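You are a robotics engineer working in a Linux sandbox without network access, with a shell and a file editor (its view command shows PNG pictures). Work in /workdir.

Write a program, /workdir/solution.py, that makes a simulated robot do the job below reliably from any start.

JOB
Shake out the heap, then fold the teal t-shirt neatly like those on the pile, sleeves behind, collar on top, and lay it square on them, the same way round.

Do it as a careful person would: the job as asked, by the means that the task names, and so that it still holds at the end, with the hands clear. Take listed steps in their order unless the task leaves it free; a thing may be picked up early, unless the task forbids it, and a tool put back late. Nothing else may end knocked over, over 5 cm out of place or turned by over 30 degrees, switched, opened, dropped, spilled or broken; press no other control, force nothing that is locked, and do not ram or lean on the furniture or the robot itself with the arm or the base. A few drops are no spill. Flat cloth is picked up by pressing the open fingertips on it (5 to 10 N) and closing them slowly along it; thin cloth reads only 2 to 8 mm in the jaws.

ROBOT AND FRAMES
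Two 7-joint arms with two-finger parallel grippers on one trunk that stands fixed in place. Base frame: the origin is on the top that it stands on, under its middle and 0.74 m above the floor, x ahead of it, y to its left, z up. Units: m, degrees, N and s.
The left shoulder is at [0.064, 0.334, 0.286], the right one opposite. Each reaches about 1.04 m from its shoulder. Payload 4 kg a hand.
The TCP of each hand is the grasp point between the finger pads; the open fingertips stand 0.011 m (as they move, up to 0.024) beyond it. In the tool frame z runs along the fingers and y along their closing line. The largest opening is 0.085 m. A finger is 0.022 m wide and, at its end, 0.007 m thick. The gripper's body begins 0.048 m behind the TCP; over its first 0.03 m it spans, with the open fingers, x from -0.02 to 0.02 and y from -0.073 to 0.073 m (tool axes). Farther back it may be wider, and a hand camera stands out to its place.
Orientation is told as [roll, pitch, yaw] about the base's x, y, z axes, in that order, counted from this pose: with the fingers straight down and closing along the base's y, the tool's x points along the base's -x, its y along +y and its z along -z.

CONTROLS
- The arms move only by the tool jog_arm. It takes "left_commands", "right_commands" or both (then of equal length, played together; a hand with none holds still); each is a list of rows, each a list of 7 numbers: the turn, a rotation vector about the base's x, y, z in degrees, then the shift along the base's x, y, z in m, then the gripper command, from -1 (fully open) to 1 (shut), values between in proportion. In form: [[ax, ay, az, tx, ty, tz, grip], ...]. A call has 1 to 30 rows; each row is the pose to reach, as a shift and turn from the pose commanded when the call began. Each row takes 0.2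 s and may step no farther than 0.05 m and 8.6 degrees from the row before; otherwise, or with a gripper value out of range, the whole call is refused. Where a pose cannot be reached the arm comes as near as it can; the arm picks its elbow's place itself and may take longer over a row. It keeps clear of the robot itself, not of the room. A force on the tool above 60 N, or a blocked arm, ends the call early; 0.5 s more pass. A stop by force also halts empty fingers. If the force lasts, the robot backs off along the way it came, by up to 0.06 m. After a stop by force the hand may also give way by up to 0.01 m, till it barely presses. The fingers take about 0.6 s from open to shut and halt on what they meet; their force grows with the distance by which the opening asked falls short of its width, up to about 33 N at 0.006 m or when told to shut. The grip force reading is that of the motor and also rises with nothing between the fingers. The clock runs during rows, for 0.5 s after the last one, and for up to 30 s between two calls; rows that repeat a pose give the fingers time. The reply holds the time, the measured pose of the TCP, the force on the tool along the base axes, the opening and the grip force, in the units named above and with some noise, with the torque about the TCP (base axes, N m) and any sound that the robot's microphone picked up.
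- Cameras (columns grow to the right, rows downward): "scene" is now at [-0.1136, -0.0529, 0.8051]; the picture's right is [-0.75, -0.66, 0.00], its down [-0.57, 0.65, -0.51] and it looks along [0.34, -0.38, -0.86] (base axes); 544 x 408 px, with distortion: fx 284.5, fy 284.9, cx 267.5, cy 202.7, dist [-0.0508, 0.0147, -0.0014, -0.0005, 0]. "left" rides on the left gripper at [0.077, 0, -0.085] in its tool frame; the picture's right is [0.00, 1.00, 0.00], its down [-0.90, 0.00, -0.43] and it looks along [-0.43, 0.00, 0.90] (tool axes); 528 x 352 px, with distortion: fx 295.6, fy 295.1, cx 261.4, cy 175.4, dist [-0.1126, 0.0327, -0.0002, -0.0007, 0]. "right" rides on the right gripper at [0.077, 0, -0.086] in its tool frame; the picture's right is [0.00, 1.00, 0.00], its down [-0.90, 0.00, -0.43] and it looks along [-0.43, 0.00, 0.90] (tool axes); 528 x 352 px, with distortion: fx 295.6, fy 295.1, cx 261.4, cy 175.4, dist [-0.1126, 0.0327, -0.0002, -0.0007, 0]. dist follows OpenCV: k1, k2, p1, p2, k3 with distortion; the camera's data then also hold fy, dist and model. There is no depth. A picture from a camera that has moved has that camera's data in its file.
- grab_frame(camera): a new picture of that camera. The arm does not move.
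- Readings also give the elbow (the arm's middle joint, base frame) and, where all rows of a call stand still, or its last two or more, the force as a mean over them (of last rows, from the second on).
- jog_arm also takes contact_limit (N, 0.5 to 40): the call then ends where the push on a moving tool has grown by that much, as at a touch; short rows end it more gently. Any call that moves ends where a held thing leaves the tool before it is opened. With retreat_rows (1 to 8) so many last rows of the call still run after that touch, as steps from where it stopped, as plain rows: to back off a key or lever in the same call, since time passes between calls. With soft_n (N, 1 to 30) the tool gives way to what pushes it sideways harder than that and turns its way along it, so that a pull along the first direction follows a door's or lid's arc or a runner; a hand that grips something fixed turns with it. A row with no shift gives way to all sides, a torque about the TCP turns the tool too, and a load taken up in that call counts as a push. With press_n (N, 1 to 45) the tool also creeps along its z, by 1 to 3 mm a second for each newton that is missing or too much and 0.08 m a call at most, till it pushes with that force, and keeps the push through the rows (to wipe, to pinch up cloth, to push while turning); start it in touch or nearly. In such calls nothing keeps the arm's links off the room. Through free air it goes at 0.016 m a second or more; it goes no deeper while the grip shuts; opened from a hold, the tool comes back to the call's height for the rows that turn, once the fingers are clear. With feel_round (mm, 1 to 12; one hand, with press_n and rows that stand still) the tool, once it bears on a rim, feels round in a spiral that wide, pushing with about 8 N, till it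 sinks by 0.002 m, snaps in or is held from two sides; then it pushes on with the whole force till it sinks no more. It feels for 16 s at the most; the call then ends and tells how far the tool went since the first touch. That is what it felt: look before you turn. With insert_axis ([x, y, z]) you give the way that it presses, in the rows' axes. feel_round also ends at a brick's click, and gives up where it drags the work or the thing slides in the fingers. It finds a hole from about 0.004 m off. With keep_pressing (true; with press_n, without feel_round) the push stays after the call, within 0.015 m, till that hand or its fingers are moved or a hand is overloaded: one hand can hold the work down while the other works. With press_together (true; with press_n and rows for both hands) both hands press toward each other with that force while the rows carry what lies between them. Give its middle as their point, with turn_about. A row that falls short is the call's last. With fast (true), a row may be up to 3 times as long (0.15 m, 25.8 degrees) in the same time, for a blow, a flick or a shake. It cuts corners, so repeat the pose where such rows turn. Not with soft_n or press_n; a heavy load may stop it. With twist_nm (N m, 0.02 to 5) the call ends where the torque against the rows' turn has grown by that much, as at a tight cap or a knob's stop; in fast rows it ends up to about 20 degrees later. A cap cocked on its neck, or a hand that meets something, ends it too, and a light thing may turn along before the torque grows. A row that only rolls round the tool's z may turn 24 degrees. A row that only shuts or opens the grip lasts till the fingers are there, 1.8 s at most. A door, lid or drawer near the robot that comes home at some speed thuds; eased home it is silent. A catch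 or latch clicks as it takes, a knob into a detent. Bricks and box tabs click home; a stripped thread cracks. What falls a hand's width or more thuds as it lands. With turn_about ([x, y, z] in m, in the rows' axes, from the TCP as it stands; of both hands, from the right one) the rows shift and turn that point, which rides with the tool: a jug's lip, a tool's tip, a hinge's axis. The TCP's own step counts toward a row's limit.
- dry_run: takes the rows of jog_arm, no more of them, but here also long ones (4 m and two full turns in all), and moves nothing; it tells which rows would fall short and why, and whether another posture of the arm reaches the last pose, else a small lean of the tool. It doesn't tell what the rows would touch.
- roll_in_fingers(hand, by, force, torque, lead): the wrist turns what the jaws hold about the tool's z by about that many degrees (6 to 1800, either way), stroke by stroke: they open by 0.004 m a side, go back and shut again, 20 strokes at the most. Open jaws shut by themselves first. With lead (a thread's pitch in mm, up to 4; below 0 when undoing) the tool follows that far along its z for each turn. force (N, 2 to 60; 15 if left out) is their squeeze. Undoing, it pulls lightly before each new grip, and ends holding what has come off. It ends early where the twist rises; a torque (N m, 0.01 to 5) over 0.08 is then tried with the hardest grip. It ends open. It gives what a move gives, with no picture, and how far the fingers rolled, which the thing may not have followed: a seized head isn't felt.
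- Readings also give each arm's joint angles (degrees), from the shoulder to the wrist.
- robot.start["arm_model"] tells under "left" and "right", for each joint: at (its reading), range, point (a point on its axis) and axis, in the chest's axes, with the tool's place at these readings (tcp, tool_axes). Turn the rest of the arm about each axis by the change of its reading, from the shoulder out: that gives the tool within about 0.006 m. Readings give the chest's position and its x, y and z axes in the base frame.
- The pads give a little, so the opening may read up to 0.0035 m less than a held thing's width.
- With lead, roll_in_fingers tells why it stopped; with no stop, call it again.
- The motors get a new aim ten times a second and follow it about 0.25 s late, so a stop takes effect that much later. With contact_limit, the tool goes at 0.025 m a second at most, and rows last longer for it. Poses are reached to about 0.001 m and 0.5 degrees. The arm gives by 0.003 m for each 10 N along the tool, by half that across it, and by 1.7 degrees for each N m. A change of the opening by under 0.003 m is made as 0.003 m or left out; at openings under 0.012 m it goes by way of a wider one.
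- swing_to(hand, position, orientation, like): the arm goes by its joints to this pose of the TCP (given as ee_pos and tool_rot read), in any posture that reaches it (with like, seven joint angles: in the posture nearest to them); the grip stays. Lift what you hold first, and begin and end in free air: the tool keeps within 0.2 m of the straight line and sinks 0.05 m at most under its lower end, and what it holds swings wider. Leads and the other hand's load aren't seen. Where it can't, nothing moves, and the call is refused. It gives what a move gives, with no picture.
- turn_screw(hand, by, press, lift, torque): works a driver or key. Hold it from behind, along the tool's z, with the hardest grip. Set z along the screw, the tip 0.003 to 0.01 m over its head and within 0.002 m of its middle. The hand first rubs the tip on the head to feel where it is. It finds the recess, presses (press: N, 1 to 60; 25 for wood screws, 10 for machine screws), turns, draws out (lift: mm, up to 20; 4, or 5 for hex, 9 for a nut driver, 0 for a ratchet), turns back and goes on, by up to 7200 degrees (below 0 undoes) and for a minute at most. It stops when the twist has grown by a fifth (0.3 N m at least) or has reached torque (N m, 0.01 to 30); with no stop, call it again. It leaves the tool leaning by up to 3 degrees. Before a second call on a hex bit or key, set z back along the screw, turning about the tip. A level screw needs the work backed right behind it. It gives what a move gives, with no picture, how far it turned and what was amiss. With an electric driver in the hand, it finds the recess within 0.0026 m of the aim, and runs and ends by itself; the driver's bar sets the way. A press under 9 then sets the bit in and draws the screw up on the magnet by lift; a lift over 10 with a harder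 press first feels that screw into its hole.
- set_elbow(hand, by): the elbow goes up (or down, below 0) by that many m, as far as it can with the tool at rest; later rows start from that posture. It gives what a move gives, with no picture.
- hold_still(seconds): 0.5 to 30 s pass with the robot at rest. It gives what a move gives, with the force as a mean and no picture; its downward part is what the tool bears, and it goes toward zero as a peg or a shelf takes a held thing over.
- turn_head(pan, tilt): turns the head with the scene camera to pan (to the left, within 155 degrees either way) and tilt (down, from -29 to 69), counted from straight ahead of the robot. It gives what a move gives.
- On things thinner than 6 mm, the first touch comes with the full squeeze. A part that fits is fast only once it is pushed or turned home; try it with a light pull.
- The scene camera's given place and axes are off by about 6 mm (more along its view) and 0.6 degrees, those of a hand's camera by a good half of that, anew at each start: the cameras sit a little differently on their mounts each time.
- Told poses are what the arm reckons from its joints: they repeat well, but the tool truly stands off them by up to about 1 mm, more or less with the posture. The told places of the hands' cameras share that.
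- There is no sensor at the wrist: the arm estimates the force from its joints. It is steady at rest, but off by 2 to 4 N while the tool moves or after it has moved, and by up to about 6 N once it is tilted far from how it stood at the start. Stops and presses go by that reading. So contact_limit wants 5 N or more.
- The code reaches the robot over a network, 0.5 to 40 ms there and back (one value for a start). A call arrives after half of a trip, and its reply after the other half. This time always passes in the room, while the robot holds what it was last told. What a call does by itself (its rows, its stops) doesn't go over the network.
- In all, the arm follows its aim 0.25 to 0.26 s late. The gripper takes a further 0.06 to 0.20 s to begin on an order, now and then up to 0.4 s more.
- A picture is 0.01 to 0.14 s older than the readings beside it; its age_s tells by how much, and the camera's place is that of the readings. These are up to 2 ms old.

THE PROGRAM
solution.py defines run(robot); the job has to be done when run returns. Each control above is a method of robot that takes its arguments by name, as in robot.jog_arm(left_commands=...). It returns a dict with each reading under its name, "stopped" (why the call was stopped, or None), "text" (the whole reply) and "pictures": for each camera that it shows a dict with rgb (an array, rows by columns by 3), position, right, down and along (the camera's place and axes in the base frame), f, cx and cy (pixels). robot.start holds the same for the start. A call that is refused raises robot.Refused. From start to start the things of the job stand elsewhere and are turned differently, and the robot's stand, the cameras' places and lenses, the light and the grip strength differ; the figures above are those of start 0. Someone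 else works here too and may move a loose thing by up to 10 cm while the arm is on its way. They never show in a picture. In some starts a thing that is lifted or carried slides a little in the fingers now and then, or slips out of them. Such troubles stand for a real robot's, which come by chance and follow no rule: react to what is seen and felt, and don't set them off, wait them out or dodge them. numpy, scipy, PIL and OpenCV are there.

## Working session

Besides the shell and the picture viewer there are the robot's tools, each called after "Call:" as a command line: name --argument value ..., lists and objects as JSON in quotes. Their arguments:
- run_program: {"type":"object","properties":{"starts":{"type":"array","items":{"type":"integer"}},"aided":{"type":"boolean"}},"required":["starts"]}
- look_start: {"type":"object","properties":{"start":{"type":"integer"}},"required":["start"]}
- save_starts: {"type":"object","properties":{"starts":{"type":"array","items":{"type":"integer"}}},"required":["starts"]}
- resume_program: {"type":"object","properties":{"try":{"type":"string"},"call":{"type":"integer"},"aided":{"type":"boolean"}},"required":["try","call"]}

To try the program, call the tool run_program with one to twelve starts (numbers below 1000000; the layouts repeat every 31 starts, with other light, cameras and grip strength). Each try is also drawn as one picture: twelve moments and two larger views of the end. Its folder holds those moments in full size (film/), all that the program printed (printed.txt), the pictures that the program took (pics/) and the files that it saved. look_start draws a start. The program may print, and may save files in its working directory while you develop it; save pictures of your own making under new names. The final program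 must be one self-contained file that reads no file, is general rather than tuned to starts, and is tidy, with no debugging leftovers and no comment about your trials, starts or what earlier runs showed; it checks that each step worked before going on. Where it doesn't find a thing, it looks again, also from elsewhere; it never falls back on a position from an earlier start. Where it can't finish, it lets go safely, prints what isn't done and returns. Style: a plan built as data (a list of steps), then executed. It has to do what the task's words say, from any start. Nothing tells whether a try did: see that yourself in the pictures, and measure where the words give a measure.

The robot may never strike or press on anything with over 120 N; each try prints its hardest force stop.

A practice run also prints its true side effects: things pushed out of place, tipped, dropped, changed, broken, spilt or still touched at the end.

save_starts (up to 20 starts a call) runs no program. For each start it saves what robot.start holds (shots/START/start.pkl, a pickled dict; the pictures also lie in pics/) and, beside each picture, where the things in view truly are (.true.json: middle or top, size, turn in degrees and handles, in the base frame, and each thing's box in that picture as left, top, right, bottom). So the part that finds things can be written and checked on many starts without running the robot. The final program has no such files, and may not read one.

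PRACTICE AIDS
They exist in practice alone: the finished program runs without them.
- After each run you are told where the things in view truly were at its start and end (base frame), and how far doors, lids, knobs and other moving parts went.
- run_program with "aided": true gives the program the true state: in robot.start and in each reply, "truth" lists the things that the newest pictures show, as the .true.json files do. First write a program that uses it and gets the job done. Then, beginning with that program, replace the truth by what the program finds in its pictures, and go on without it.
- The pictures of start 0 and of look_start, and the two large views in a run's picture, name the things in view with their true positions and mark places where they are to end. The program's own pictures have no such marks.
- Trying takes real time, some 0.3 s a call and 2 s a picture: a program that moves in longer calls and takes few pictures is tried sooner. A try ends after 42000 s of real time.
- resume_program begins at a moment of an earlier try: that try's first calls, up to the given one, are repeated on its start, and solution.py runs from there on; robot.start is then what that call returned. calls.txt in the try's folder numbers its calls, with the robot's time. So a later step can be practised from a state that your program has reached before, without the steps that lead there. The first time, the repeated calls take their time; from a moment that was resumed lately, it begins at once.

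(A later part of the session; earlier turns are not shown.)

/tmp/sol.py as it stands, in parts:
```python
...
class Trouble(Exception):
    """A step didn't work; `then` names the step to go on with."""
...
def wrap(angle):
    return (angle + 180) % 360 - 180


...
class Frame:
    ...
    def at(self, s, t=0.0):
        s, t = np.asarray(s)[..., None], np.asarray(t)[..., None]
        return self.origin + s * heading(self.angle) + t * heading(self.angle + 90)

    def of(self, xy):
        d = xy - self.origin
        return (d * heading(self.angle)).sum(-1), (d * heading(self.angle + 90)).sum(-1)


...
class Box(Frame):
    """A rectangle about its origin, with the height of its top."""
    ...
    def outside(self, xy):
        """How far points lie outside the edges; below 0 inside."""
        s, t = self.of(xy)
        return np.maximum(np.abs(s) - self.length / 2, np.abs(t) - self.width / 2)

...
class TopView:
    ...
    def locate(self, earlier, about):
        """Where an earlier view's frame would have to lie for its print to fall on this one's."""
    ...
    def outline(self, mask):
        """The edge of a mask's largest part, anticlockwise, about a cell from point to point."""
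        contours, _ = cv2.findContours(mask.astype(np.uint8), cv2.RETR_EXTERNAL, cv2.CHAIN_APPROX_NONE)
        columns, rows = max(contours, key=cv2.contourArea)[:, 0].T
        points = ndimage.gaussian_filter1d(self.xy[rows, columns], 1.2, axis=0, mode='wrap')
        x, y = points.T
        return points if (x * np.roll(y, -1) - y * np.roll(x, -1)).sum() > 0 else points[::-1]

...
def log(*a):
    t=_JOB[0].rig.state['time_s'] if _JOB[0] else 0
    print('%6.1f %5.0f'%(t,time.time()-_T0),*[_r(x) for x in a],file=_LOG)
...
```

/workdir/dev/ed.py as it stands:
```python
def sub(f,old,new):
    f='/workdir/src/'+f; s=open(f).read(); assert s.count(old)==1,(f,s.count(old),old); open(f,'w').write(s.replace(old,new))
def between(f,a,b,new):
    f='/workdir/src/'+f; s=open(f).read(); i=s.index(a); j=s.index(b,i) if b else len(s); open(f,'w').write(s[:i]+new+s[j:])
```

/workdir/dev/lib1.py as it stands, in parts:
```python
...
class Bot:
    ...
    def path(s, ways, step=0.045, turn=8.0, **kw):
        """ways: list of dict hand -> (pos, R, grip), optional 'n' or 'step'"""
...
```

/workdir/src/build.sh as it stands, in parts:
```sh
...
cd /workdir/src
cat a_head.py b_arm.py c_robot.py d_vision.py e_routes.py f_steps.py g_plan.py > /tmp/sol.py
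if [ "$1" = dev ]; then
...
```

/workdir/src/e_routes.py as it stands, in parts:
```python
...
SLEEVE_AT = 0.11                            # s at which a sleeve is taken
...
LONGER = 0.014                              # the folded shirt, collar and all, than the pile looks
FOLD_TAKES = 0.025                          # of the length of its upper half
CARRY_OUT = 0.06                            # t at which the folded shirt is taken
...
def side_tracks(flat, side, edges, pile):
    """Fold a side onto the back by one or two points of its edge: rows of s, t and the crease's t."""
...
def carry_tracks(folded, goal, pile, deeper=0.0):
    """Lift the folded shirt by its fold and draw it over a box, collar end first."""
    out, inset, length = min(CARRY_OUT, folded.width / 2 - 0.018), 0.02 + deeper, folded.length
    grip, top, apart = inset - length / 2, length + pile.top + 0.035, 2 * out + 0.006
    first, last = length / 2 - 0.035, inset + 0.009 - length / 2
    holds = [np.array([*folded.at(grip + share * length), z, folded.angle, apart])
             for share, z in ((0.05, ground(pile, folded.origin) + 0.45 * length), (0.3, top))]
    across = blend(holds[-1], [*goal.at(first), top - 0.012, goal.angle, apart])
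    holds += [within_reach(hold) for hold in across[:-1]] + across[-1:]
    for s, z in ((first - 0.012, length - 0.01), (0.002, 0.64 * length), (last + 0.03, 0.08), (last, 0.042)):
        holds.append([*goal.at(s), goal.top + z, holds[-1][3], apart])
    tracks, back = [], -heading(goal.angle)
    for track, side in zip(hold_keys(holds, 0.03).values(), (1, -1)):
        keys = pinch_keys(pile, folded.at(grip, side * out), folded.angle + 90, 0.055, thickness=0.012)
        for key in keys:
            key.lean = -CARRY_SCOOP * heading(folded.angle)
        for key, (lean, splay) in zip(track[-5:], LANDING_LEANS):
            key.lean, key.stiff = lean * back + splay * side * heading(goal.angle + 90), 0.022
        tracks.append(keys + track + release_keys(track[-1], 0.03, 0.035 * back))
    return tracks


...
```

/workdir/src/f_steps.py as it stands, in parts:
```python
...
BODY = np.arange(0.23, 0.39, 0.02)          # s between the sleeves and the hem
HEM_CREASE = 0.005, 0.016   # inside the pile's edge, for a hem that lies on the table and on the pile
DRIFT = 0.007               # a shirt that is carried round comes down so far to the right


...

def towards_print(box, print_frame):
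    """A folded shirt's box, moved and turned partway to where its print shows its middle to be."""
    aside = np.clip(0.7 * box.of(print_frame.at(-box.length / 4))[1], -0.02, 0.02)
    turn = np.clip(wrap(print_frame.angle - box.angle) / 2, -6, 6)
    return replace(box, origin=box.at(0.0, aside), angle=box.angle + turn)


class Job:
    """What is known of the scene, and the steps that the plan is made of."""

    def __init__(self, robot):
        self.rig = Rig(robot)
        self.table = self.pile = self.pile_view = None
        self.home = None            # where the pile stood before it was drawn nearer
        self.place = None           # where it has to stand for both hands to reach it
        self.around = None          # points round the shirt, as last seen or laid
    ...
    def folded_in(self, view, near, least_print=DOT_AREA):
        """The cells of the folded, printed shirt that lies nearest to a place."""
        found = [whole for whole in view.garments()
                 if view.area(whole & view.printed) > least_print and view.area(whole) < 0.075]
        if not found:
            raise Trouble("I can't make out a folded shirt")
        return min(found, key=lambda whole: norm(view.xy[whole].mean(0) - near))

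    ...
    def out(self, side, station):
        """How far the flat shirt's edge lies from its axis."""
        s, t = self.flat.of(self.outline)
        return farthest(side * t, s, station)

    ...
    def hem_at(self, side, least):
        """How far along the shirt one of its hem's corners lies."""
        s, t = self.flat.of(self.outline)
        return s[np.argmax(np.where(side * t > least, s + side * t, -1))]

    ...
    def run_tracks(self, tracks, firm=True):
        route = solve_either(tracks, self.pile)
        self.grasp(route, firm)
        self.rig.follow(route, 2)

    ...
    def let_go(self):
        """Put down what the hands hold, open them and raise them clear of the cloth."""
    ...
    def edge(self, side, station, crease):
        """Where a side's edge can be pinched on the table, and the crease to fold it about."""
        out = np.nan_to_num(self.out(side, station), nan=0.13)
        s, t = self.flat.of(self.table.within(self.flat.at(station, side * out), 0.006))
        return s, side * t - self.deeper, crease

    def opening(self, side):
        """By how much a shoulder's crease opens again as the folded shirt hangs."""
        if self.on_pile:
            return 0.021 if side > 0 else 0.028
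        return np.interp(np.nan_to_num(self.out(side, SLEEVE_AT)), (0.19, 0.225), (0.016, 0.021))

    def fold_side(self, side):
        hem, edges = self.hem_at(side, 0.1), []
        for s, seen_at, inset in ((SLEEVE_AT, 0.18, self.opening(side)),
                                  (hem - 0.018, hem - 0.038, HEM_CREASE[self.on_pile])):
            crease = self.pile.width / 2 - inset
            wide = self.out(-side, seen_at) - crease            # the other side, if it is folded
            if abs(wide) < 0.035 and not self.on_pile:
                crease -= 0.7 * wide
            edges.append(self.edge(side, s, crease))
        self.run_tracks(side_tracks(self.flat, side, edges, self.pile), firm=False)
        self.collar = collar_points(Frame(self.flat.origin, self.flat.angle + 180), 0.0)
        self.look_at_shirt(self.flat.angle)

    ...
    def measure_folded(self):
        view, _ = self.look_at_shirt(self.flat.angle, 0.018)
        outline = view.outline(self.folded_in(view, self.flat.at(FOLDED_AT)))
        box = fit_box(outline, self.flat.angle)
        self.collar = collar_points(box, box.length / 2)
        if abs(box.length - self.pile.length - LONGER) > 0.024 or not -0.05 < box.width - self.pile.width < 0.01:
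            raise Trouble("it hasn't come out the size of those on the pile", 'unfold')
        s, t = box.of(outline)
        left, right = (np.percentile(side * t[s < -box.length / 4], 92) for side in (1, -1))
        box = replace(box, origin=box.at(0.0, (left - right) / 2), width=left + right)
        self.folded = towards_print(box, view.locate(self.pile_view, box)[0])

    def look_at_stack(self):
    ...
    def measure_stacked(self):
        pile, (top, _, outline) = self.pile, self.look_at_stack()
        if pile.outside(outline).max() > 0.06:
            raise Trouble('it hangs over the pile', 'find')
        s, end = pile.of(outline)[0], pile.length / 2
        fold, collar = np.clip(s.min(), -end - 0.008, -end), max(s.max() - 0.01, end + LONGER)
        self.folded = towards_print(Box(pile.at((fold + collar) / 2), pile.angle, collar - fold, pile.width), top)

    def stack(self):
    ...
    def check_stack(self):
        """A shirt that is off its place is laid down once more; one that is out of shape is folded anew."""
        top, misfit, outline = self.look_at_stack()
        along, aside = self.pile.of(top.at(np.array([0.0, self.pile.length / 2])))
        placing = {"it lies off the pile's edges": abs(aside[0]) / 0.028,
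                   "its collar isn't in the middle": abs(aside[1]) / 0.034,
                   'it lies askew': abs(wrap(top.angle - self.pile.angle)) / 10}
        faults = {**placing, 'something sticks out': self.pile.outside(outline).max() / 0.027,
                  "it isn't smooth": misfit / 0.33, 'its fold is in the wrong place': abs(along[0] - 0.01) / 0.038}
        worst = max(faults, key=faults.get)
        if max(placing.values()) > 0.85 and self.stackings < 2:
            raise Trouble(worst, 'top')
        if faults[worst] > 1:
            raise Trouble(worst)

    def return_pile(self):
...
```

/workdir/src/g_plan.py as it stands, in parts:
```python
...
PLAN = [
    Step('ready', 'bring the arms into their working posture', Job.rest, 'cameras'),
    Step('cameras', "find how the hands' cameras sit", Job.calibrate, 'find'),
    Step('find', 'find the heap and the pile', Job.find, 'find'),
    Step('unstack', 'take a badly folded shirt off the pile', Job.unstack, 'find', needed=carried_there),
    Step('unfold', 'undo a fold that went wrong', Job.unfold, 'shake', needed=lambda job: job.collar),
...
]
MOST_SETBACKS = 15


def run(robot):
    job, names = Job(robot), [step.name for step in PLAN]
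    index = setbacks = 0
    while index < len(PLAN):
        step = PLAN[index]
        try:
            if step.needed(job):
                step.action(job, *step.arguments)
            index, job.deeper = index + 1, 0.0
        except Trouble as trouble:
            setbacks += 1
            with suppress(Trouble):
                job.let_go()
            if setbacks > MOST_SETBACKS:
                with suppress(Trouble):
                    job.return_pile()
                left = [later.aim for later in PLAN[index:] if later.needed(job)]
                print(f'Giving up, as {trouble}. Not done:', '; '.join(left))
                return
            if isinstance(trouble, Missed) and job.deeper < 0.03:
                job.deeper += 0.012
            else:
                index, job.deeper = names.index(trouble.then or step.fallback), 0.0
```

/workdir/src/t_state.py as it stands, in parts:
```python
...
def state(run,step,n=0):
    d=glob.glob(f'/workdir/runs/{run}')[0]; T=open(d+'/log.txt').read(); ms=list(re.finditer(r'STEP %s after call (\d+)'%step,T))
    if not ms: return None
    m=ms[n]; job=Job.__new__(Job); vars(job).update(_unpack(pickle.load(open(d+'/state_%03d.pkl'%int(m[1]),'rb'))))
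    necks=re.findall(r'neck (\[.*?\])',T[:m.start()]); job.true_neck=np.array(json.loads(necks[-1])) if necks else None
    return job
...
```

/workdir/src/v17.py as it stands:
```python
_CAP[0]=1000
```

```bash
cd /workdir; for r in 559; do awk '/STEP measure/{c++} c==1' runs/034_start$r/log.txt | grep -E "outline|pinched|box|TROUBLE|STEP half|route|regrip" | head -19 | cut -c1-170; done; python3 - <<'P'
import cv2,numpy as np,glob
rows=[]
for r in ('034_start559','034_start562','034_start579','031_start460'):
    fs=sorted(glob.glob('runs/%s/v*.png'%r))
    sel=[[f for f in fs if k in f][-1] for k in ('measure','leftside','rightside','top','check')]
    rows.append(np.hstack([cv2.resize(cv2.imread(f)[c:420-c,c:420-c],(340,340)) for f,c in zip(sel,(70,70,70,110,110))]))
cv2.imwrite('pics/v.png',np.vstack(rows))
P
```

```text
 245.4  1371    outline s -0.0 0.418 0.03:-108/94 0.06:-144/154 0.12:-186/177 0.18:-143/151 0.24:-139/137 0.30:-140/138 0.36:-148/146 0.40:-147/149
 245.4  1371    route 0.1 l at [0.38, 0.113] yaw -46 lean 0/35 r at [0.555, -0.113] yaw -46 lean 0/35
 259.8  1456    pinched l w0.0036 g23 z0.028 F[1.3, 0.3, 6.4] r w0.0028 g23 z0.027 F[-0.2, 0.8, 3.5]
 275.7  1559    outline s 0.002 0.428 0.03:-109/65 0.06:-147/89 0.12:-189/83 0.18:-145/nan 0.24:-141/nan 0.30:-143/nan 0.36:-149/nan 0.40:-147/79
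 275.7  1559    route 0.1 l at [0.126, -0.131] yaw -46 lean 0/35 r at [0.346, -0.312] yaw -46 lean 0/35
 293.1  1631    pinched l w0.0052 g3 z0.026 F[-3.1, -0.8, 8.1] r w0.0024 g23 z0.028 F[-1.2, -0.5, 1.1]
 304.9  1728    outline s 0.008 0.424 0.03:-80/64 0.06:-83/88 0.12:-85/86 0.18:nan/nan 0.24:nan/nan 0.30:nan/nan 0.36:nan/nan 0.40:-85/78
 304.9  1728    outline s 0.008 0.424 0.03:-80/64 0.06:-83/88 0.12:-85/86 0.18:nan/nan 0.24:nan/nan 0.30:nan/nan 0.36:nan/nan 0.40:-85/78
 304.9  1728 STEP half after call 108
 304.9  1728    outline s 0.0 0.416 0.03:-83/74 0.06:-85/87 0.12:nan/86 0.18:nan/nan 0.24:nan/nan 0.30:nan/nan 0.36:nan/nan 0.40:-83/57
 304.9  1728    route 9.9 l at [0.261, 0.083] yaw 44 lean 18/35 r at [0.155, 0.0] yaw 44 lean 12/12
 321.0  1832    pinched l w0.0043 g23 z0.030 F[0.8, -2.6, 7.9] r w0.0041 g23 z0.029 F[0.8, -0.4, 7.4]
 338.6  2038    route 10.6 l at [0.335, -0.002] yaw 44 lean 9/36 r at [0.249, -0.085] yaw 224 lean 11/56
 362.6  2311    pinched l w0.0080 g21 z0.071 F[-0.1, -1.5, 5.5] r w0.0064 g12 z0.072 F[-0.8, 1.3, 7.6]
```

View /workdir/pics/v.png

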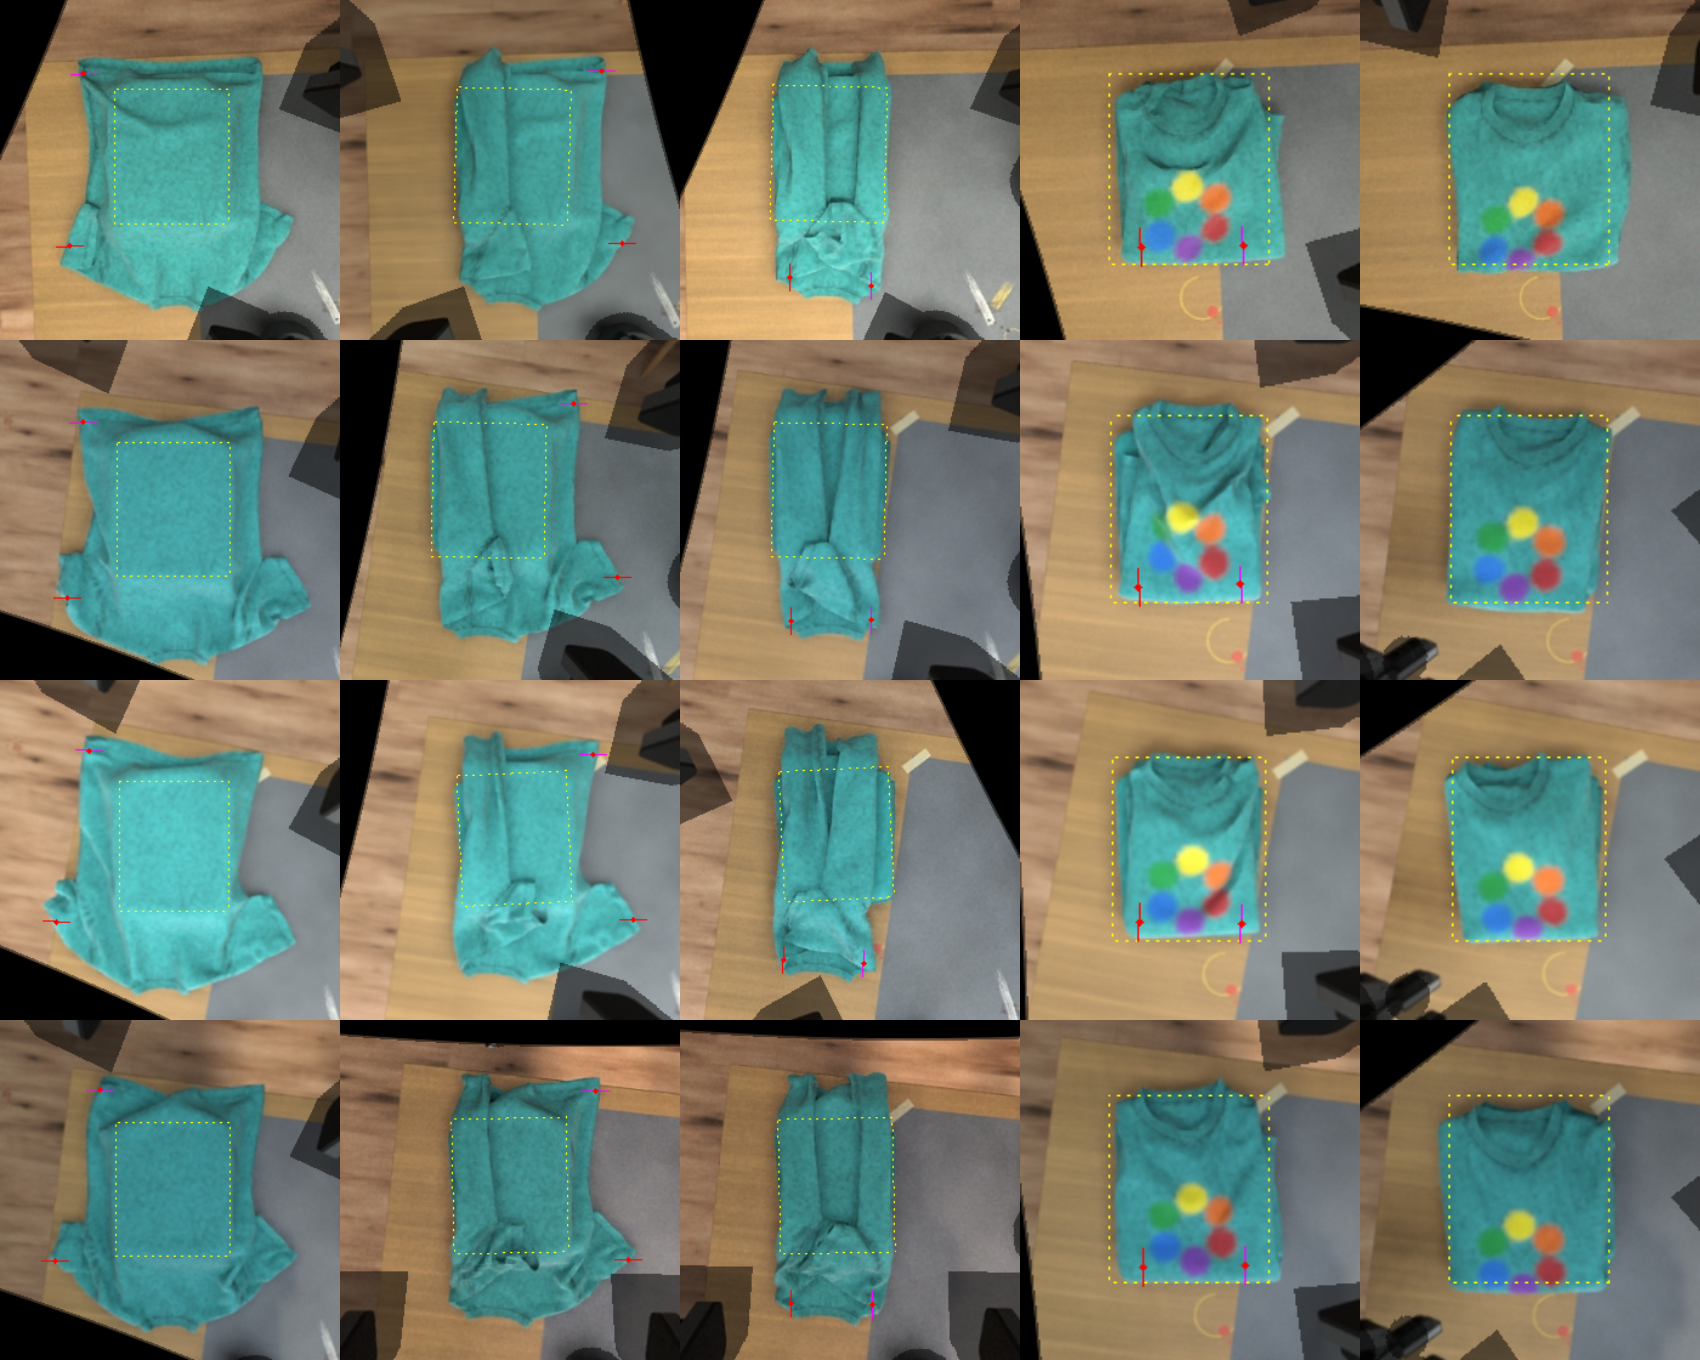

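```bash
cd /workdir/src; export PYTHONPATH=.:../dev:$PYTHONPATH; python3 - <<'P'
from ed import *
sub('e_routes.py','FOLD_TAKES = 0.025 ','FOLD_TAKES = 0.029 ')
sub('e_routes.py','inset + 0.009 - length / 2','inset + 0.014 - length / 2')
between('f_steps.py','def towards_print','class Job','''def centred(box, outline, print_frame, widest):
    """A folded shirt's box, set midway between its sides at the fold and drawn partway to its print."""
    s, t = box.of(outline)
    left, right = (np.percentile(side * t[s < -box.length / 4], 92) for side in (1, -1))
    box = replace(box, origin=box.at(0.0, (left - right) / 2), width=left + right)
    spare = max(widest - box.width, 0) / 2
    aside = np.clip(0.7 * box.of(print_frame.at(-box.length / 4))[1], -spare, spare)
    turn = np.clip(wrap(print_frame.angle - box.angle) / 2, -6, 6)
    return replace(box, origin=box.at(0.0, aside), angle=box.angle + turn)


''')
sub('f_steps.py','''        s, t = box.of(outline)
        left, right = (np.percentile(side * t[s < -box.length / 4], 92) for side in (1, -1))
        box = replace(box, origin=box.at(0.0, (left - right) / 2), width=left + right)
        self.folded = towards_print(box, view.locate(self.pile_view, box)[0])
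''','''        self.folded = centred(box, outline, view.locate(self.pile_view, box)[0], self.pile.width + WIDER)
''')
sub('f_steps.py','''        self.folded = towards_print(Box(pile.at((fold + collar) / 2), pile.angle, collar - fold, pile.width), top)
''','''        box = Box(pile.at((fold + collar) / 2), pile.angle, collar - fold, pile.width)
        self.folded = centred(box, outline, top, pile.width + WIDER)
''')
sub('f_steps.py','''        if abs(box.length - self.pile.length - LONGER) > 0.024 or not -0.05 < box.width - self.pile.width < 0.01:
''','''        longer, wider = box.length - self.pile.length - LONGER, box.width - self.pile.width
        if not (-0.021 < longer < 0.027 and -0.05 < wider < WIDER):
''')
sub('f_steps.py','''HEM_CREASE = 0.005, 0.016   # inside the pile's edge, for a hem that lies on the table and on the pile
DRIFT = 0.007               # a shirt that is carried round comes down so far to the right
''','''WIDER = 0.014               # the most that the folded shirt may be, before it is lifted, than the pile
DRIFT = 0.005               # a shirt that is carried round comes down so far to the right
''')
between('f_steps.py','    def opening(self','        self.run_tracks(side_tracks(self.flat, side, edges','''    def insets(self, side):
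        """How far inside the pile's edge to crease at the sleeve and at the hem.

        The creases open again as the folded shirt hangs, the more so the longer the sleeve lies.
        """
        if self.on_pile:
            return 0.021 if side > 0 else 0.028, 0.018
        more = np.interp(np.nan_to_num(self.out(side, SLEEVE_AT)), (0.19, 0.225), (0, 0.005))
        return 0.015 + more, 0.005 + more

    def fold_side(self, side):
        hem, edges = self.hem_at(side, 0.1), []
        for s, seen_at, inset in zip((SLEEVE_AT, hem - 0.018), (0.18, hem - 0.038), self.insets(side)):
            crease = self.pile.width / 2 - inset
            wide = self.out(-side, seen_at) - crease            # the other side, if it is folded
            if abs(wide) < 0.035 and not self.on_pile:
                crease -= 0.7 * wide
            edges.append(self.edge(side, s, crease))
''')
sub('f_steps.py','''        faults = {**placing, 'something sticks out': self.pile.outside(outline).max() / 0.027,
                  "it isn't smooth": misfit / 0.33, 'its fold is in the wrong place': abs(along[0] - 0.01) / 0.038}
''','''        faults = {**placing, "it isn't smooth": misfit / 0.33,
                  'something sticks out': self.pile.outside(outline).max() / 0.027,
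                  'it is too wide': (np.ptp(self.pile.of(outline)[1]) - self.pile.width) / 0.034,
                  'its fold is in the wrong place': abs(along[0] - 0.012) / 0.038}
''')
P
grep -n "shaken_lay" f_steps.py; grep -n "^def \|^class \|^_\|STEP\|sys.argv" t_mock.py | head -40
```

```text
47:        self.shaken_lay = None      # where to lay it once it is shaken out
348:        self.shaken_lay = self.flat_lays and plan_shaken_lay(self.table, self.pile, self.flat_lays)
349:        if not self.shaken_lay:
370:            self.shake_by(self.sleeve_tips(), replace(self.shaken_lay, drop=SHAKEN_DROP[0]))
372:            self.shake_by(self.farthest_corners(view, shirt), self.shaken_lay)
382:            front_near = self.shaken_lay.forward == face_up
383:            self.shaken_lay = plan_shaken_lay(self.table, self.pile, self.flat_lays, front_near)
8:def half(p): return np.array(list(p)+[(s,-t) for s,t in p[::-1]])
12:def terms(G,a,pile):
18:def mock(s):
54:                v=[float(A[h].strain(None if G['_STEP'][0] in ('fetch','return') else pile)) for h in A]+[float(A['left'].crowding(A['right'].balls))]
55:                if max(v)>worst: worst=max(v); why=np.round(v,1).tolist(),i,n,G['_STEP'][0],terms(G,A['left' if v[0]>v[1] else 'right'],pile)
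89:        job=G['_JOB'][0]; step=G['_STEP'][0]
105:        if G['_STEP'][0]=='return': W.update(dots=Frame(pile.at(-0.015),pile.angle+180))
122:    L=[int(a) for a in sys.argv[1:]] or list(range(31))
```

```bash
cd /workdir/src; export PYTHONPATH=.:../dev:$PYTHONPATH; python3 - <<'P'
from ed import *
sub('f_steps.py','self.flat_lays, front_near)\n','self.flat_lays, front_near) or self.shaken_lay\n')
between('g_plan.py','MOST_SETBACKS = 15',None,'''MOST_SETBACKS = 15
PATIENCE = 1800             # seconds, after which a setback ends the work


def attempt(job, step):
    try:
        if step.needed(job):
            step.action(job, *step.arguments)
    except (ValueError, IndexError) as error:       # an edge was measured where none is to be seen
        raise Trouble("I can't make sense of what I see", 'find') from error


def run(robot):
    job, names = Job(robot), [step.name for step in PLAN]
    index = setbacks = 0
    while index < len(PLAN):
        step = PLAN[index]
        try:
            attempt(job, step)
            index, job.deeper = index + 1, 0.0
        except Trouble as trouble:
            setbacks += 1
            with suppress(Trouble):
                job.let_go()
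            if setbacks > MOST_SETBACKS or job.rig.state['time_s'] > PATIENCE:
                with suppress(Trouble):
                    job.return_pile()
                left = [later.aim for later in PLAN[index:] if later.needed(job)]
                print(f'Giving up, as {trouble}. Not done:', '; '.join(left))
                return
            if isinstance(trouble, Missed) and job.deeper < 0.03:
                job.deeper += 0.012
            else:
                index, job.deeper = names.index(trouble.then or step.fallback), 0.0
''')
P
./build.sh dev v17.py; OMP_NUM_THREADS=1 OPENBLAS_NUM_THREADS=1 timeout 550 python3 t_mock.py 0 2 3 6 11 14 17 18 25 26 2>&1 | tail -30 | cut -c1-200
cat > /tmp/cen.py <<'P'
from t_state import *
for d in sorted(sum([glob.glob('/workdir/runs/'+g) for g in ('030_*','031_*','034_*')],[])):
    r=os.path.basename(d); T=open(d+'/log.txt').read(); a=state(r,'stack')
    if not a or not a.on_pile: continue
    v,p=a.view,a.pile; o=v.outline(a.folded_in(v,p.origin)); top=v.locate(a.pile_view,p)[0]
    n=centred(Box(p.at(p.of(a.folded.origin)[0]),p.angle,a.folded.length,p.width),o,top,p.width+WIDER); t=p.of(o)[1]
    print(r,'old %3.0f new %3.0f w %3.0f edges %3.0f %4.0f print %3.0f'%tuple(1000*np.array([p.of(a.folded.origin)[1],p.of(n.origin)[1],n.width,t.max(),t.min(),p.of(top.origin)[1]])),re.search('RESULT.*',T)[0])
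P
python3 /tmp/cen.py
```

```text
2043 ../solution.py
0 t 425.2 routes 0.0 10.7 6.2 1.6 1.2 26.5 0.0 17.3 0.0 
      MOCK strain l,r,crowd ([13.6, 0.0, 0.1], 0, 1, 'half', 'span 0.73 bend 84 twist 107 rad 0.71 body 0.017 own 0.615 low 0.178') 
      MOCK strain l,r,crowd ([13.6, 0.0, 0.1], 0, 1, 'half', 'span 0.73 bend 84 twist 107 rad 0.71 body 0.017 own 0.615 low 0.178') 
      MOCK strain l,r,crowd ([10.1, 0.0, 0.1], 0, 4, 'half', 'span 0.72 bend 81 twist 107 rad 0.71 body 0.017 own 0.615 low 0.161')
2 t 350.9 routes 0.0 3.1 7.9 0.7 1.5 11.0 11.3
3 t 370.0 routes 0.0 11.6 7.9 0.2 0.6 15.1 11.5
6 t 356.8 routes 0.0 11.9 3.5 0.2 0.3 8.0 9.8
11 t 431.2 routes 0.0 9.3 6.4 10.4 0.7 4.7 11.5 11.2 
     OUBLE the hem lies where the hands cannot get at it -> shake l w0.0850 g0 z0.453 F[0.0, 0.0, 0.0] r w0.0850 g0 z0.270 F[0.0, 0.0, 0.0]
14 t 376.6 routes 0.0 5.3 4.7 10.4 2.5 7.2 9.8
17 t 392.6 routes 0.0 1.5 5.1 7.1 2.9 6.7 14.7
18 t 355.9 routes 0.0 13.3 4.2 0.4 0.6 10.5 9.9
25 t 401.0 routes 0.0 1.2 5.4 10.3 3.1 10.4 13.1
26 t 345.1 routes 0.0 8.4 5.1 0.6 1.9 10.6 11.6
030_start404 old   6 new   6 w 174 edges  92  -90 print   6 RESULT (0.013, 0.004, 0.002, -3.0, 0.125)
030_start405 old  -3 new  -5 w 168 edges  86  -98 print  -4 RESULT (0.004, 0.004, 0.0, 1.0, 0.105)
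030_start406 old  -1 new  -2 w 160 edges  86  -88 print   6 RESULT (0.022, -0.007, 0.027, 13.0, 0.133)
030_start407 old  -1 new  -1 w 166 edges  86  -92 print   2 RESULT (0.006, 0.004, -0.004, -4.0, 0.129)
030_start409 old  -4 new  -5 w 163 edges  86  -88 print  -4 RESULT (0.007, 0.002, 0.006, -3.0, 0.103)
030_start414 old  -1 new  -1 w 174 edges  90  -92 print  -7 RESULT (0.005, 0.012, 0.004, 1.0, 0.125)
030_start419 old  -3 new  -6 w 178 edges  98 -104 print -10 RESULT (0.021, 0.04, -0.024, -7.0, 0.129)
030_start421 old  -7 new  -8 w 160 edges  84  -86 print -10 RESULT (0.007, 0.008, -0.008, 0.0, 0.167)
030_start424 old   5 new   9 w 191 edges 118  -88 print   7 RESULT (0.023, 0.008, 0.012, 0.0, 0.169)
030_start429 old  -1 new -11 w 191 edges  86 -130 print   5 RESULT (0.017, -0.006, 0.01, 0.0, 0.127)
031_start437 old   2 new   2 w 159 edges  86  -86 print   8 RESULT (0.008, -0.012, 0.022, 4.0, 0.142)
031_start450 old  -1 new  -2 w 160 edges  98  -90 print   0 RESULT (0.018, 0.018, 0.0, 1.0, 0.163)
031_start452 old  -1 new  -1 w 170 edges  88  -88 print  -6 RESULT (0.006, 0.002, 0.008, -6.0, 0.167)
031_start455 old   1 new  -0 w 154 edges  82  -86 print   0 RESULT (-0.001, 0.001, 0.006, 1.0, 0.171)
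031_start460 old  -5 new  -9 w 190 edges  86 -110 print  -6 RESULT (0.011, -0.014, 0.008, 1.0, 0.124)
031_start468 old   1 new  -1 w 174 edges  86  -98 print   8 RESULT (0.023, -0.002, 0.014, 2.0, 0.13)
031_start481 old  -8 new  -9 w 166 edges 102  -90 print -12 RESULT (0.014, 0.002, -0.01, -3.0, 0.125)
034_start559 old  -1 new -11 w 190 edges  86 -112 print   2 RESULT (0.024, -0.009, 0.006, -1.0, 0.215)
034_start562 old   2 new   1 w 164 edges  86  -96 print   6 RESULT (0.009, 0.008, 0.002, -6.0, 0.123)
034_start579 old  -3 new  -3 w 159 edges  84  -84 print  -6 RESULT (0.008, 0.002, 0.012, 7.0, 0.117)
```

Call:
run_program --starts '[591,592,595,600,605,607,615,589,603,604,606,614]'

```text
start 591: the program ran to its end; ended at 407 s after 149 calls; force stops 0; side effects: none; picture: runs/035_start591/film.png
truly, at the start (base frame, m): teal t-shirt middle [0.195, 0.06, 0.031], its own corners (two of the hem, then the upper outer ends) [[0.121, 0.085, 0.001], [0.191, 0.065, 0.002], [0.202, -0.053, 0.001], [0.176, 0.151, 0.001]], the middle of its top edge [0.263, 0.005, 0.005], 21% lying open; folded teal t-shirt middle [0.382, -0.15, 0.031], turned -138.0 degrees; folded teal t-shirt middle [0.372, -0.157, 0.01], turned -140.0 degrees
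truly, at the end (base frame, m): teal t-shirt middle [0.38, -0.13, 0.059], its own corners (two of the hem, then the upper outer ends) [[0.421, -0.167, 0.045], [0.401, -0.202, 0.043], [0.472, -0.101, 0.049], [0.39, -0.158, 0.061]], the middle of its top edge [0.445, -0.232, 0.043], 24% lying open; folded teal t-shirt middle [0.381, -0.156, 0.031], turned -136.0 degrees; folded teal t-shirt middle [0.373, -0.16, 0.01], turned -139.0 degrees

start 592: the program ran to its end; ended at 396 s after 143 calls; force stops 0; side effects: none; picture: runs/035_start592/film.png
truly, at the start (base frame, m): teal t-shirt middle [0.18, 0.149, 0.031], its own corners (two of the hem, then the upper outer ends) [[0.12, 0.198, 0.001], [0.178, 0.155, 0.002], [0.147, 0.041, 0.001], [0.194, 0.241, 0.001]], the middle of its top edge [0.225, 0.073, 0.005], 20% lying open; folded teal t-shirt middle [0.32, -0.06, 0.031], turned -126.0 degrees; folded teal t-shirt middle [0.32, -0.063, 0.01], turned -129.0 degrees
truly, at the end (base frame, m): teal t-shirt middle [0.303, -0.045, 0.058], its own corners (two of the hem, then the upper outer ends) [[0.369, -0.09, 0.052], [0.337, -0.095, 0.051], [0.335, -0.047, 0.056], [0.314, -0.077, 0.07]], the middle of its top edge [0.397, -0.107, 0.044], 25% lying open

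start 595: the program ran to its end; ended at 369 s after 141 calls; force stops 0; side effects: none; picture: runs/035_start595/film.png
truly, at the start (base frame, m): teal t-shirt middle [0.16, 0.148, 0.031], its own corners (two of the hem, then the upper outer ends) [[0.095, 0.19, 0.001], [0.158, 0.153, 0.002], [0.138, 0.037, 0.001], [0.164, 0.241, 0.001]], the middle of its top edge [0.213, 0.077, 0.005], 21% lying open; folded teal t-shirt middle [0.395, -0.071, 0.031], turned -136.0 degrees; folded teal t-shirt middle [0.388, -0.077, 0.01], turned -138.0 degrees
truly, at the end (base frame, m): teal t-shirt middle [0.379, -0.059, 0.058], its own corners (two of the hem, then the upper outer ends) [[0.427, -0.09, 0.049], [0.409, -0.116, 0.051], [0.408, -0.07, 0.053], [0.389, -0.076, 0.065]], the middle of its top edge [0.461, -0.155, 0.043], 28% lying open

start 600: the program ran to its end; ended at 479 s after 168 calls; force stops 0; side effects: none; picture: runs/035_start600/film.png
truly, at the start (base frame, m): teal t-shirt middle [0.201, 0.138, 0.031], its own corners (two of the hem, then the upper outer ends) [[0.15, 0.197, 0.001], [0.2, 0.144, 0.002], [0.147, 0.038, 0.001], [0.232, 0.225, 0.001]], the middle of its top edge [0.23, 0.055, 0.005], 20% lying open; folded teal t-shirt middle [0.323, -0.145, 0.031], turned -135.0 degrees; folded teal t-shirt middle [0.315, -0.15, 0.01], turned -137.0 degrees
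truly, at the end (base frame, m): teal t-shirt middle [0.303, -0.135, 0.057], its own corners (two of the hem, then the upper outer ends) [[0.34, -0.163, 0.049], [0.306, -0.202, 0.062], [0.322, -0.171, 0.047], [0.329, -0.182, 0.067]], the middle of its top edge [0.37, -0.212, 0.048], 28% lying open; folded teal t-shirt middle [0.322, -0.145, 0.031], turned -135.0 degrees

start 605: the program ran to its end; ended at 1010 s after 402 calls; force stops 0; side effects: none; picture: runs/035_start605/film.png
truly, at the start (base frame, m): teal t-shirt middle [0.142, 0.108, 0.031], its own corners (two of the hem, then the upper outer ends) [[0.086, 0.162, 0.001], [0.141, 0.114, 0.002], [0.099, 0.003, 0.001], [0.164, 0.198, 0.001]], the middle of its top edge [0.179, 0.028, 0.005], 20% lying open; folded teal t-shirt middle [0.372, -0.097, 0.031], turned -142.0 degrees; folded teal t-shirt middle [0.36, -0.106, 0.01], turned -145.0 degrees
truly, at the end (base frame, m): teal t-shirt middle [0.31, -0.135, 0.031], its own corners (two of the hem, then the upper outer ends) [[0.212, -0.052, 0.017], [0.152, -0.07, 0.002], [0.188, -0.253, 0.003], [0.438, -0.195, 0.053]], the middle of its top edge [0.362, -0.238, 0.011], 46% lying open; folded teal t-shirt middle [0.397, -0.092, 0.031], turned -153.0 degrees; folded teal t-shirt middle [0.382, -0.098, 0.01], turned -154.0 degrees

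start 607: the program ran to its end; ended at 373 s after 140 calls; force stops 0; side effects: none; picture: runs/035_start607/film.png
truly, at the start (base frame, m): teal t-shirt middle [0.152, 0.143, 0.031], its own corners (two of the hem, then the upper outer ends) [[0.082, 0.178, 0.001], [0.149, 0.148, 0.002], [0.141, 0.03, 0.001], [0.147, 0.235, 0.001]], the middle of its top edge [0.21, 0.077, 0.005], 21% lying open; folded teal t-shirt middle [0.385, -0.098, 0.031], turned -137.0 degrees; folded teal t-shirt middle [0.376, -0.104, 0.01], turned -139.0 degrees
truly, at the end (base frame, m): teal t-shirt middle [0.37, -0.087, 0.058], its own corners (two of the hem, then the upper outer ends) [[0.429, -0.121, 0.047], [0.409, -0.129, 0.057], [0.354, -0.114, 0.057], [0.45, -0.084, 0.053]], the middle of its top edge [0.444, -0.183, 0.043], 27% lying open

start 615: the program ran to its end; ended at 389 s after 137 calls; force stops 0; side effects: none; picture: runs/035_start615/film.png
truly, at the start (base frame, m): teal t-shirt middle [0.157, 0.122, 0.031], its own corners (two of the hem, then the upper outer ends) [[0.12, 0.19, 0.001], [0.157, 0.128, 0.002], [0.084, 0.035, 0.001], [0.205, 0.201, 0.001]], the middle of its top edge [0.168, 0.034, 0.005], 20% lying open; folded teal t-shirt middle [0.349, -0.104, 0.031], turned -127.0 degrees; folded teal t-shirt middle [0.348, -0.108, 0.01], turned -130.0 degrees
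truly, at the end (base frame, m): teal t-shirt middle [0.34, -0.088, 0.057], its own corners (two of the hem, then the upper outer ends) [[0.366, -0.124, 0.052], [0.372, -0.14, 0.043], [0.393, -0.093, 0.059], [0.337, -0.142, 0.067]], the middle of its top edge [0.447, -0.159, 0.043], 27% lying open

start 589: the program ran to its end; ended at 446 s after 163 calls; force stops 0; side effects: none; picture: runs/035_start589/film.png
truly, at the start (base frame, m): teal t-shirt middle [0.439, -0.367, 0.031], its own corners (two of the hem, then the upper outer ends) [[0.467, -0.294, 0.001], [0.444, -0.363, 0.002], [0.326, -0.368, 0.001], [0.531, -0.352, 0.001]], the middle of its top edge [0.38, -0.432, 0.005], 21% lying open; folded teal t-shirt middle [0.241, -0.564, 0.031], turned 128.0 degrees; folded teal t-shirt middle [0.233, -0.552, 0.01], turned 125.0 degrees
truly, at the end (base frame, m): teal t-shirt middle [0.25, -0.56, 0.057], its own corners (two of the hem, then the upper outer ends) [[0.237, -0.579, 0.043], [0.215, -0.56, 0.044], [0.219, -0.587, 0.042], [0.232, -0.614, 0.056]], the middle of its top edge [0.16, -0.645, 0.029], 28% lying open; folded teal t-shirt middle [0.248, -0.565, 0.031], turned 131.0 degrees; folded teal t-shirt middle [0.239, -0.556, 0.01], turned 129.0 degrees

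start 603: the program ran to its end; ended at 1011 s after 371 calls; force stops 0; side effects: none; picture: runs/035_start603/film.png
truly, at the start (base frame, m): teal t-shirt middle [0.206, 0.43, 0.031], its own corners (two of the hem, then the upper outer ends) [[0.128, 0.426, 0.001], [0.201, 0.433, 0.002], [0.253, 0.327, 0.001], [0.154, 0.507, 0.001]], the middle of its top edge [0.29, 0.403, 0.005], 20% lying open; folded teal t-shirt middle [0.476, 0.386, 0.031], turned -91.0 degrees; folded teal t-shirt middle [0.474, 0.376, 0.01], turned -93.0 degrees; green rinsing cup middle [0.45, -0.285, 0.03], turned -90.0 degrees; red class paint pot middle [0.38, -0.292, 0.022], turned -90.0 degrees
truly, at the end (base frame, m): teal t-shirt middle [0.354, 0.045, 0.005], its own corners (two of the hem, then the upper outer ends) [[0.57, -0.111, 0.004], [0.577, 0.203, 0.014], [0.291, 0.233, 0.005], [0.243, -0.181, 0.004]], the middle of its top edge [0.153, 0.051, 0.002], 93% lying open; folded teal t-shirt middle [0.476, 0.386, 0.031], turned -91.0 degrees; folded teal t-shirt middle [0.474, 0.376, 0.01], turned -93.0 degrees

start 604: the program ran to its end; ended at 412 s after 146 calls; force stops 0; side effects: none; picture: runs/035_start604/film.png
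truly, at the start (base frame, m): teal t-shirt middle [0.524, -0.39, 0.031], its own corners (two of the hem, then the upper outer ends) [[0.562, -0.321, 0.001], [0.529, -0.387, 0.002], [0.412, -0.375, 0.001], [0.617, -0.388, 0.001]], the middle of its top edge [0.457, -0.446, 0.005], 20% lying open; folded teal t-shirt middle [0.26, -0.516, 0.031], turned 147.0 degrees; folded teal t-shirt middle [0.257, -0.516, 0.01], turned 144.0 degrees
truly, at the end (base frame, m): teal t-shirt middle [0.284, -0.5, 0.056], its own corners (two of the hem, then the upper outer ends) [[0.276, -0.565, 0.049], [0.235, -0.527, 0.048], [0.242, -0.507, 0.051], [0.266, -0.518, 0.066]], the middle of its top edge [0.226, -0.611, 0.043], 29% lying open; folded teal t-shirt middle [0.27, -0.514, 0.031], turned 151.0 degrees; folded teal t-shirt middle [0.271, -0.508, 0.01], turned 150.0 degrees

start 606: the program ran to its end; ended at 382 s after 135 calls; force stops 0; side effects: none; picture: runs/035_start606/film.png
truly, at the start (base frame, m): teal t-shirt middle [0.523, 0.077, 0.031], its own corners (two of the hem, then the upper outer ends) [[0.525, 0.155, 0.001], [0.526, 0.082, 0.002], [0.416, 0.038, 0.001], [0.604, 0.122, 0.001]], the middle of its top edge [0.489, -0.004, 0.005], 20% lying open; folded teal t-shirt middle [0.503, -0.241, 0.031], turned 176.0 degrees; folded teal t-shirt middle [0.49, -0.239, 0.01], turned 173.0 degrees
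truly, at the end (base frame, m): teal t-shirt middle [0.506, -0.219, 0.055], its own corners (two of the hem, then the upper outer ends) [[0.536, -0.28, 0.045], [0.469, -0.277, 0.048], [0.541, -0.252, 0.057], [0.484, -0.279, 0.058]], the middle of its top edge [0.494, -0.344, 0.045], 29% lying open; folded teal t-shirt middle [0.504, -0.242, 0.031], turned 176.0 degrees; folded teal t-shirt middle [0.491, -0.239, 0.01], turned 173.0 degrees

start 614: the program ran to its end; ended at 391 s after 139 calls; force stops 0; side effects: none; picture: runs/035_start614/film.png
truly, at the start (base frame, m): teal t-shirt middle [0.407, 0.058, 0.031], its own corners (two of the hem, then the upper outer ends) [[0.415, 0.136, 0.001], [0.411, 0.063, 0.002], [0.298, 0.027, 0.001], [0.492, 0.097, 0.001]], the middle of its top edge [0.368, -0.021, 0.005], 21% lying open; folded teal t-shirt middle [0.485, -0.232, 0.031], turned -177.0 degrees; folded teal t-shirt middle [0.478, -0.232, 0.01], turned -180.0 degrees
truly, at the end (base frame, m): teal t-shirt middle [0.49, -0.209, 0.055], its own corners (two of the hem, then the upper outer ends) [[0.538, -0.277, 0.045], [0.478, -0.273, 0.048], [0.506, -0.242, 0.047], [0.466, -0.286, 0.053]], the middle of its top edge [0.498, -0.327, 0.043], 28% lying open; folded teal t-shirt middle [0.485, -0.232, 0.031], turned -177.0 degrees; folded teal t-shirt middle [0.478, -0.232, 0.01], turned -180.0 degrees
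```

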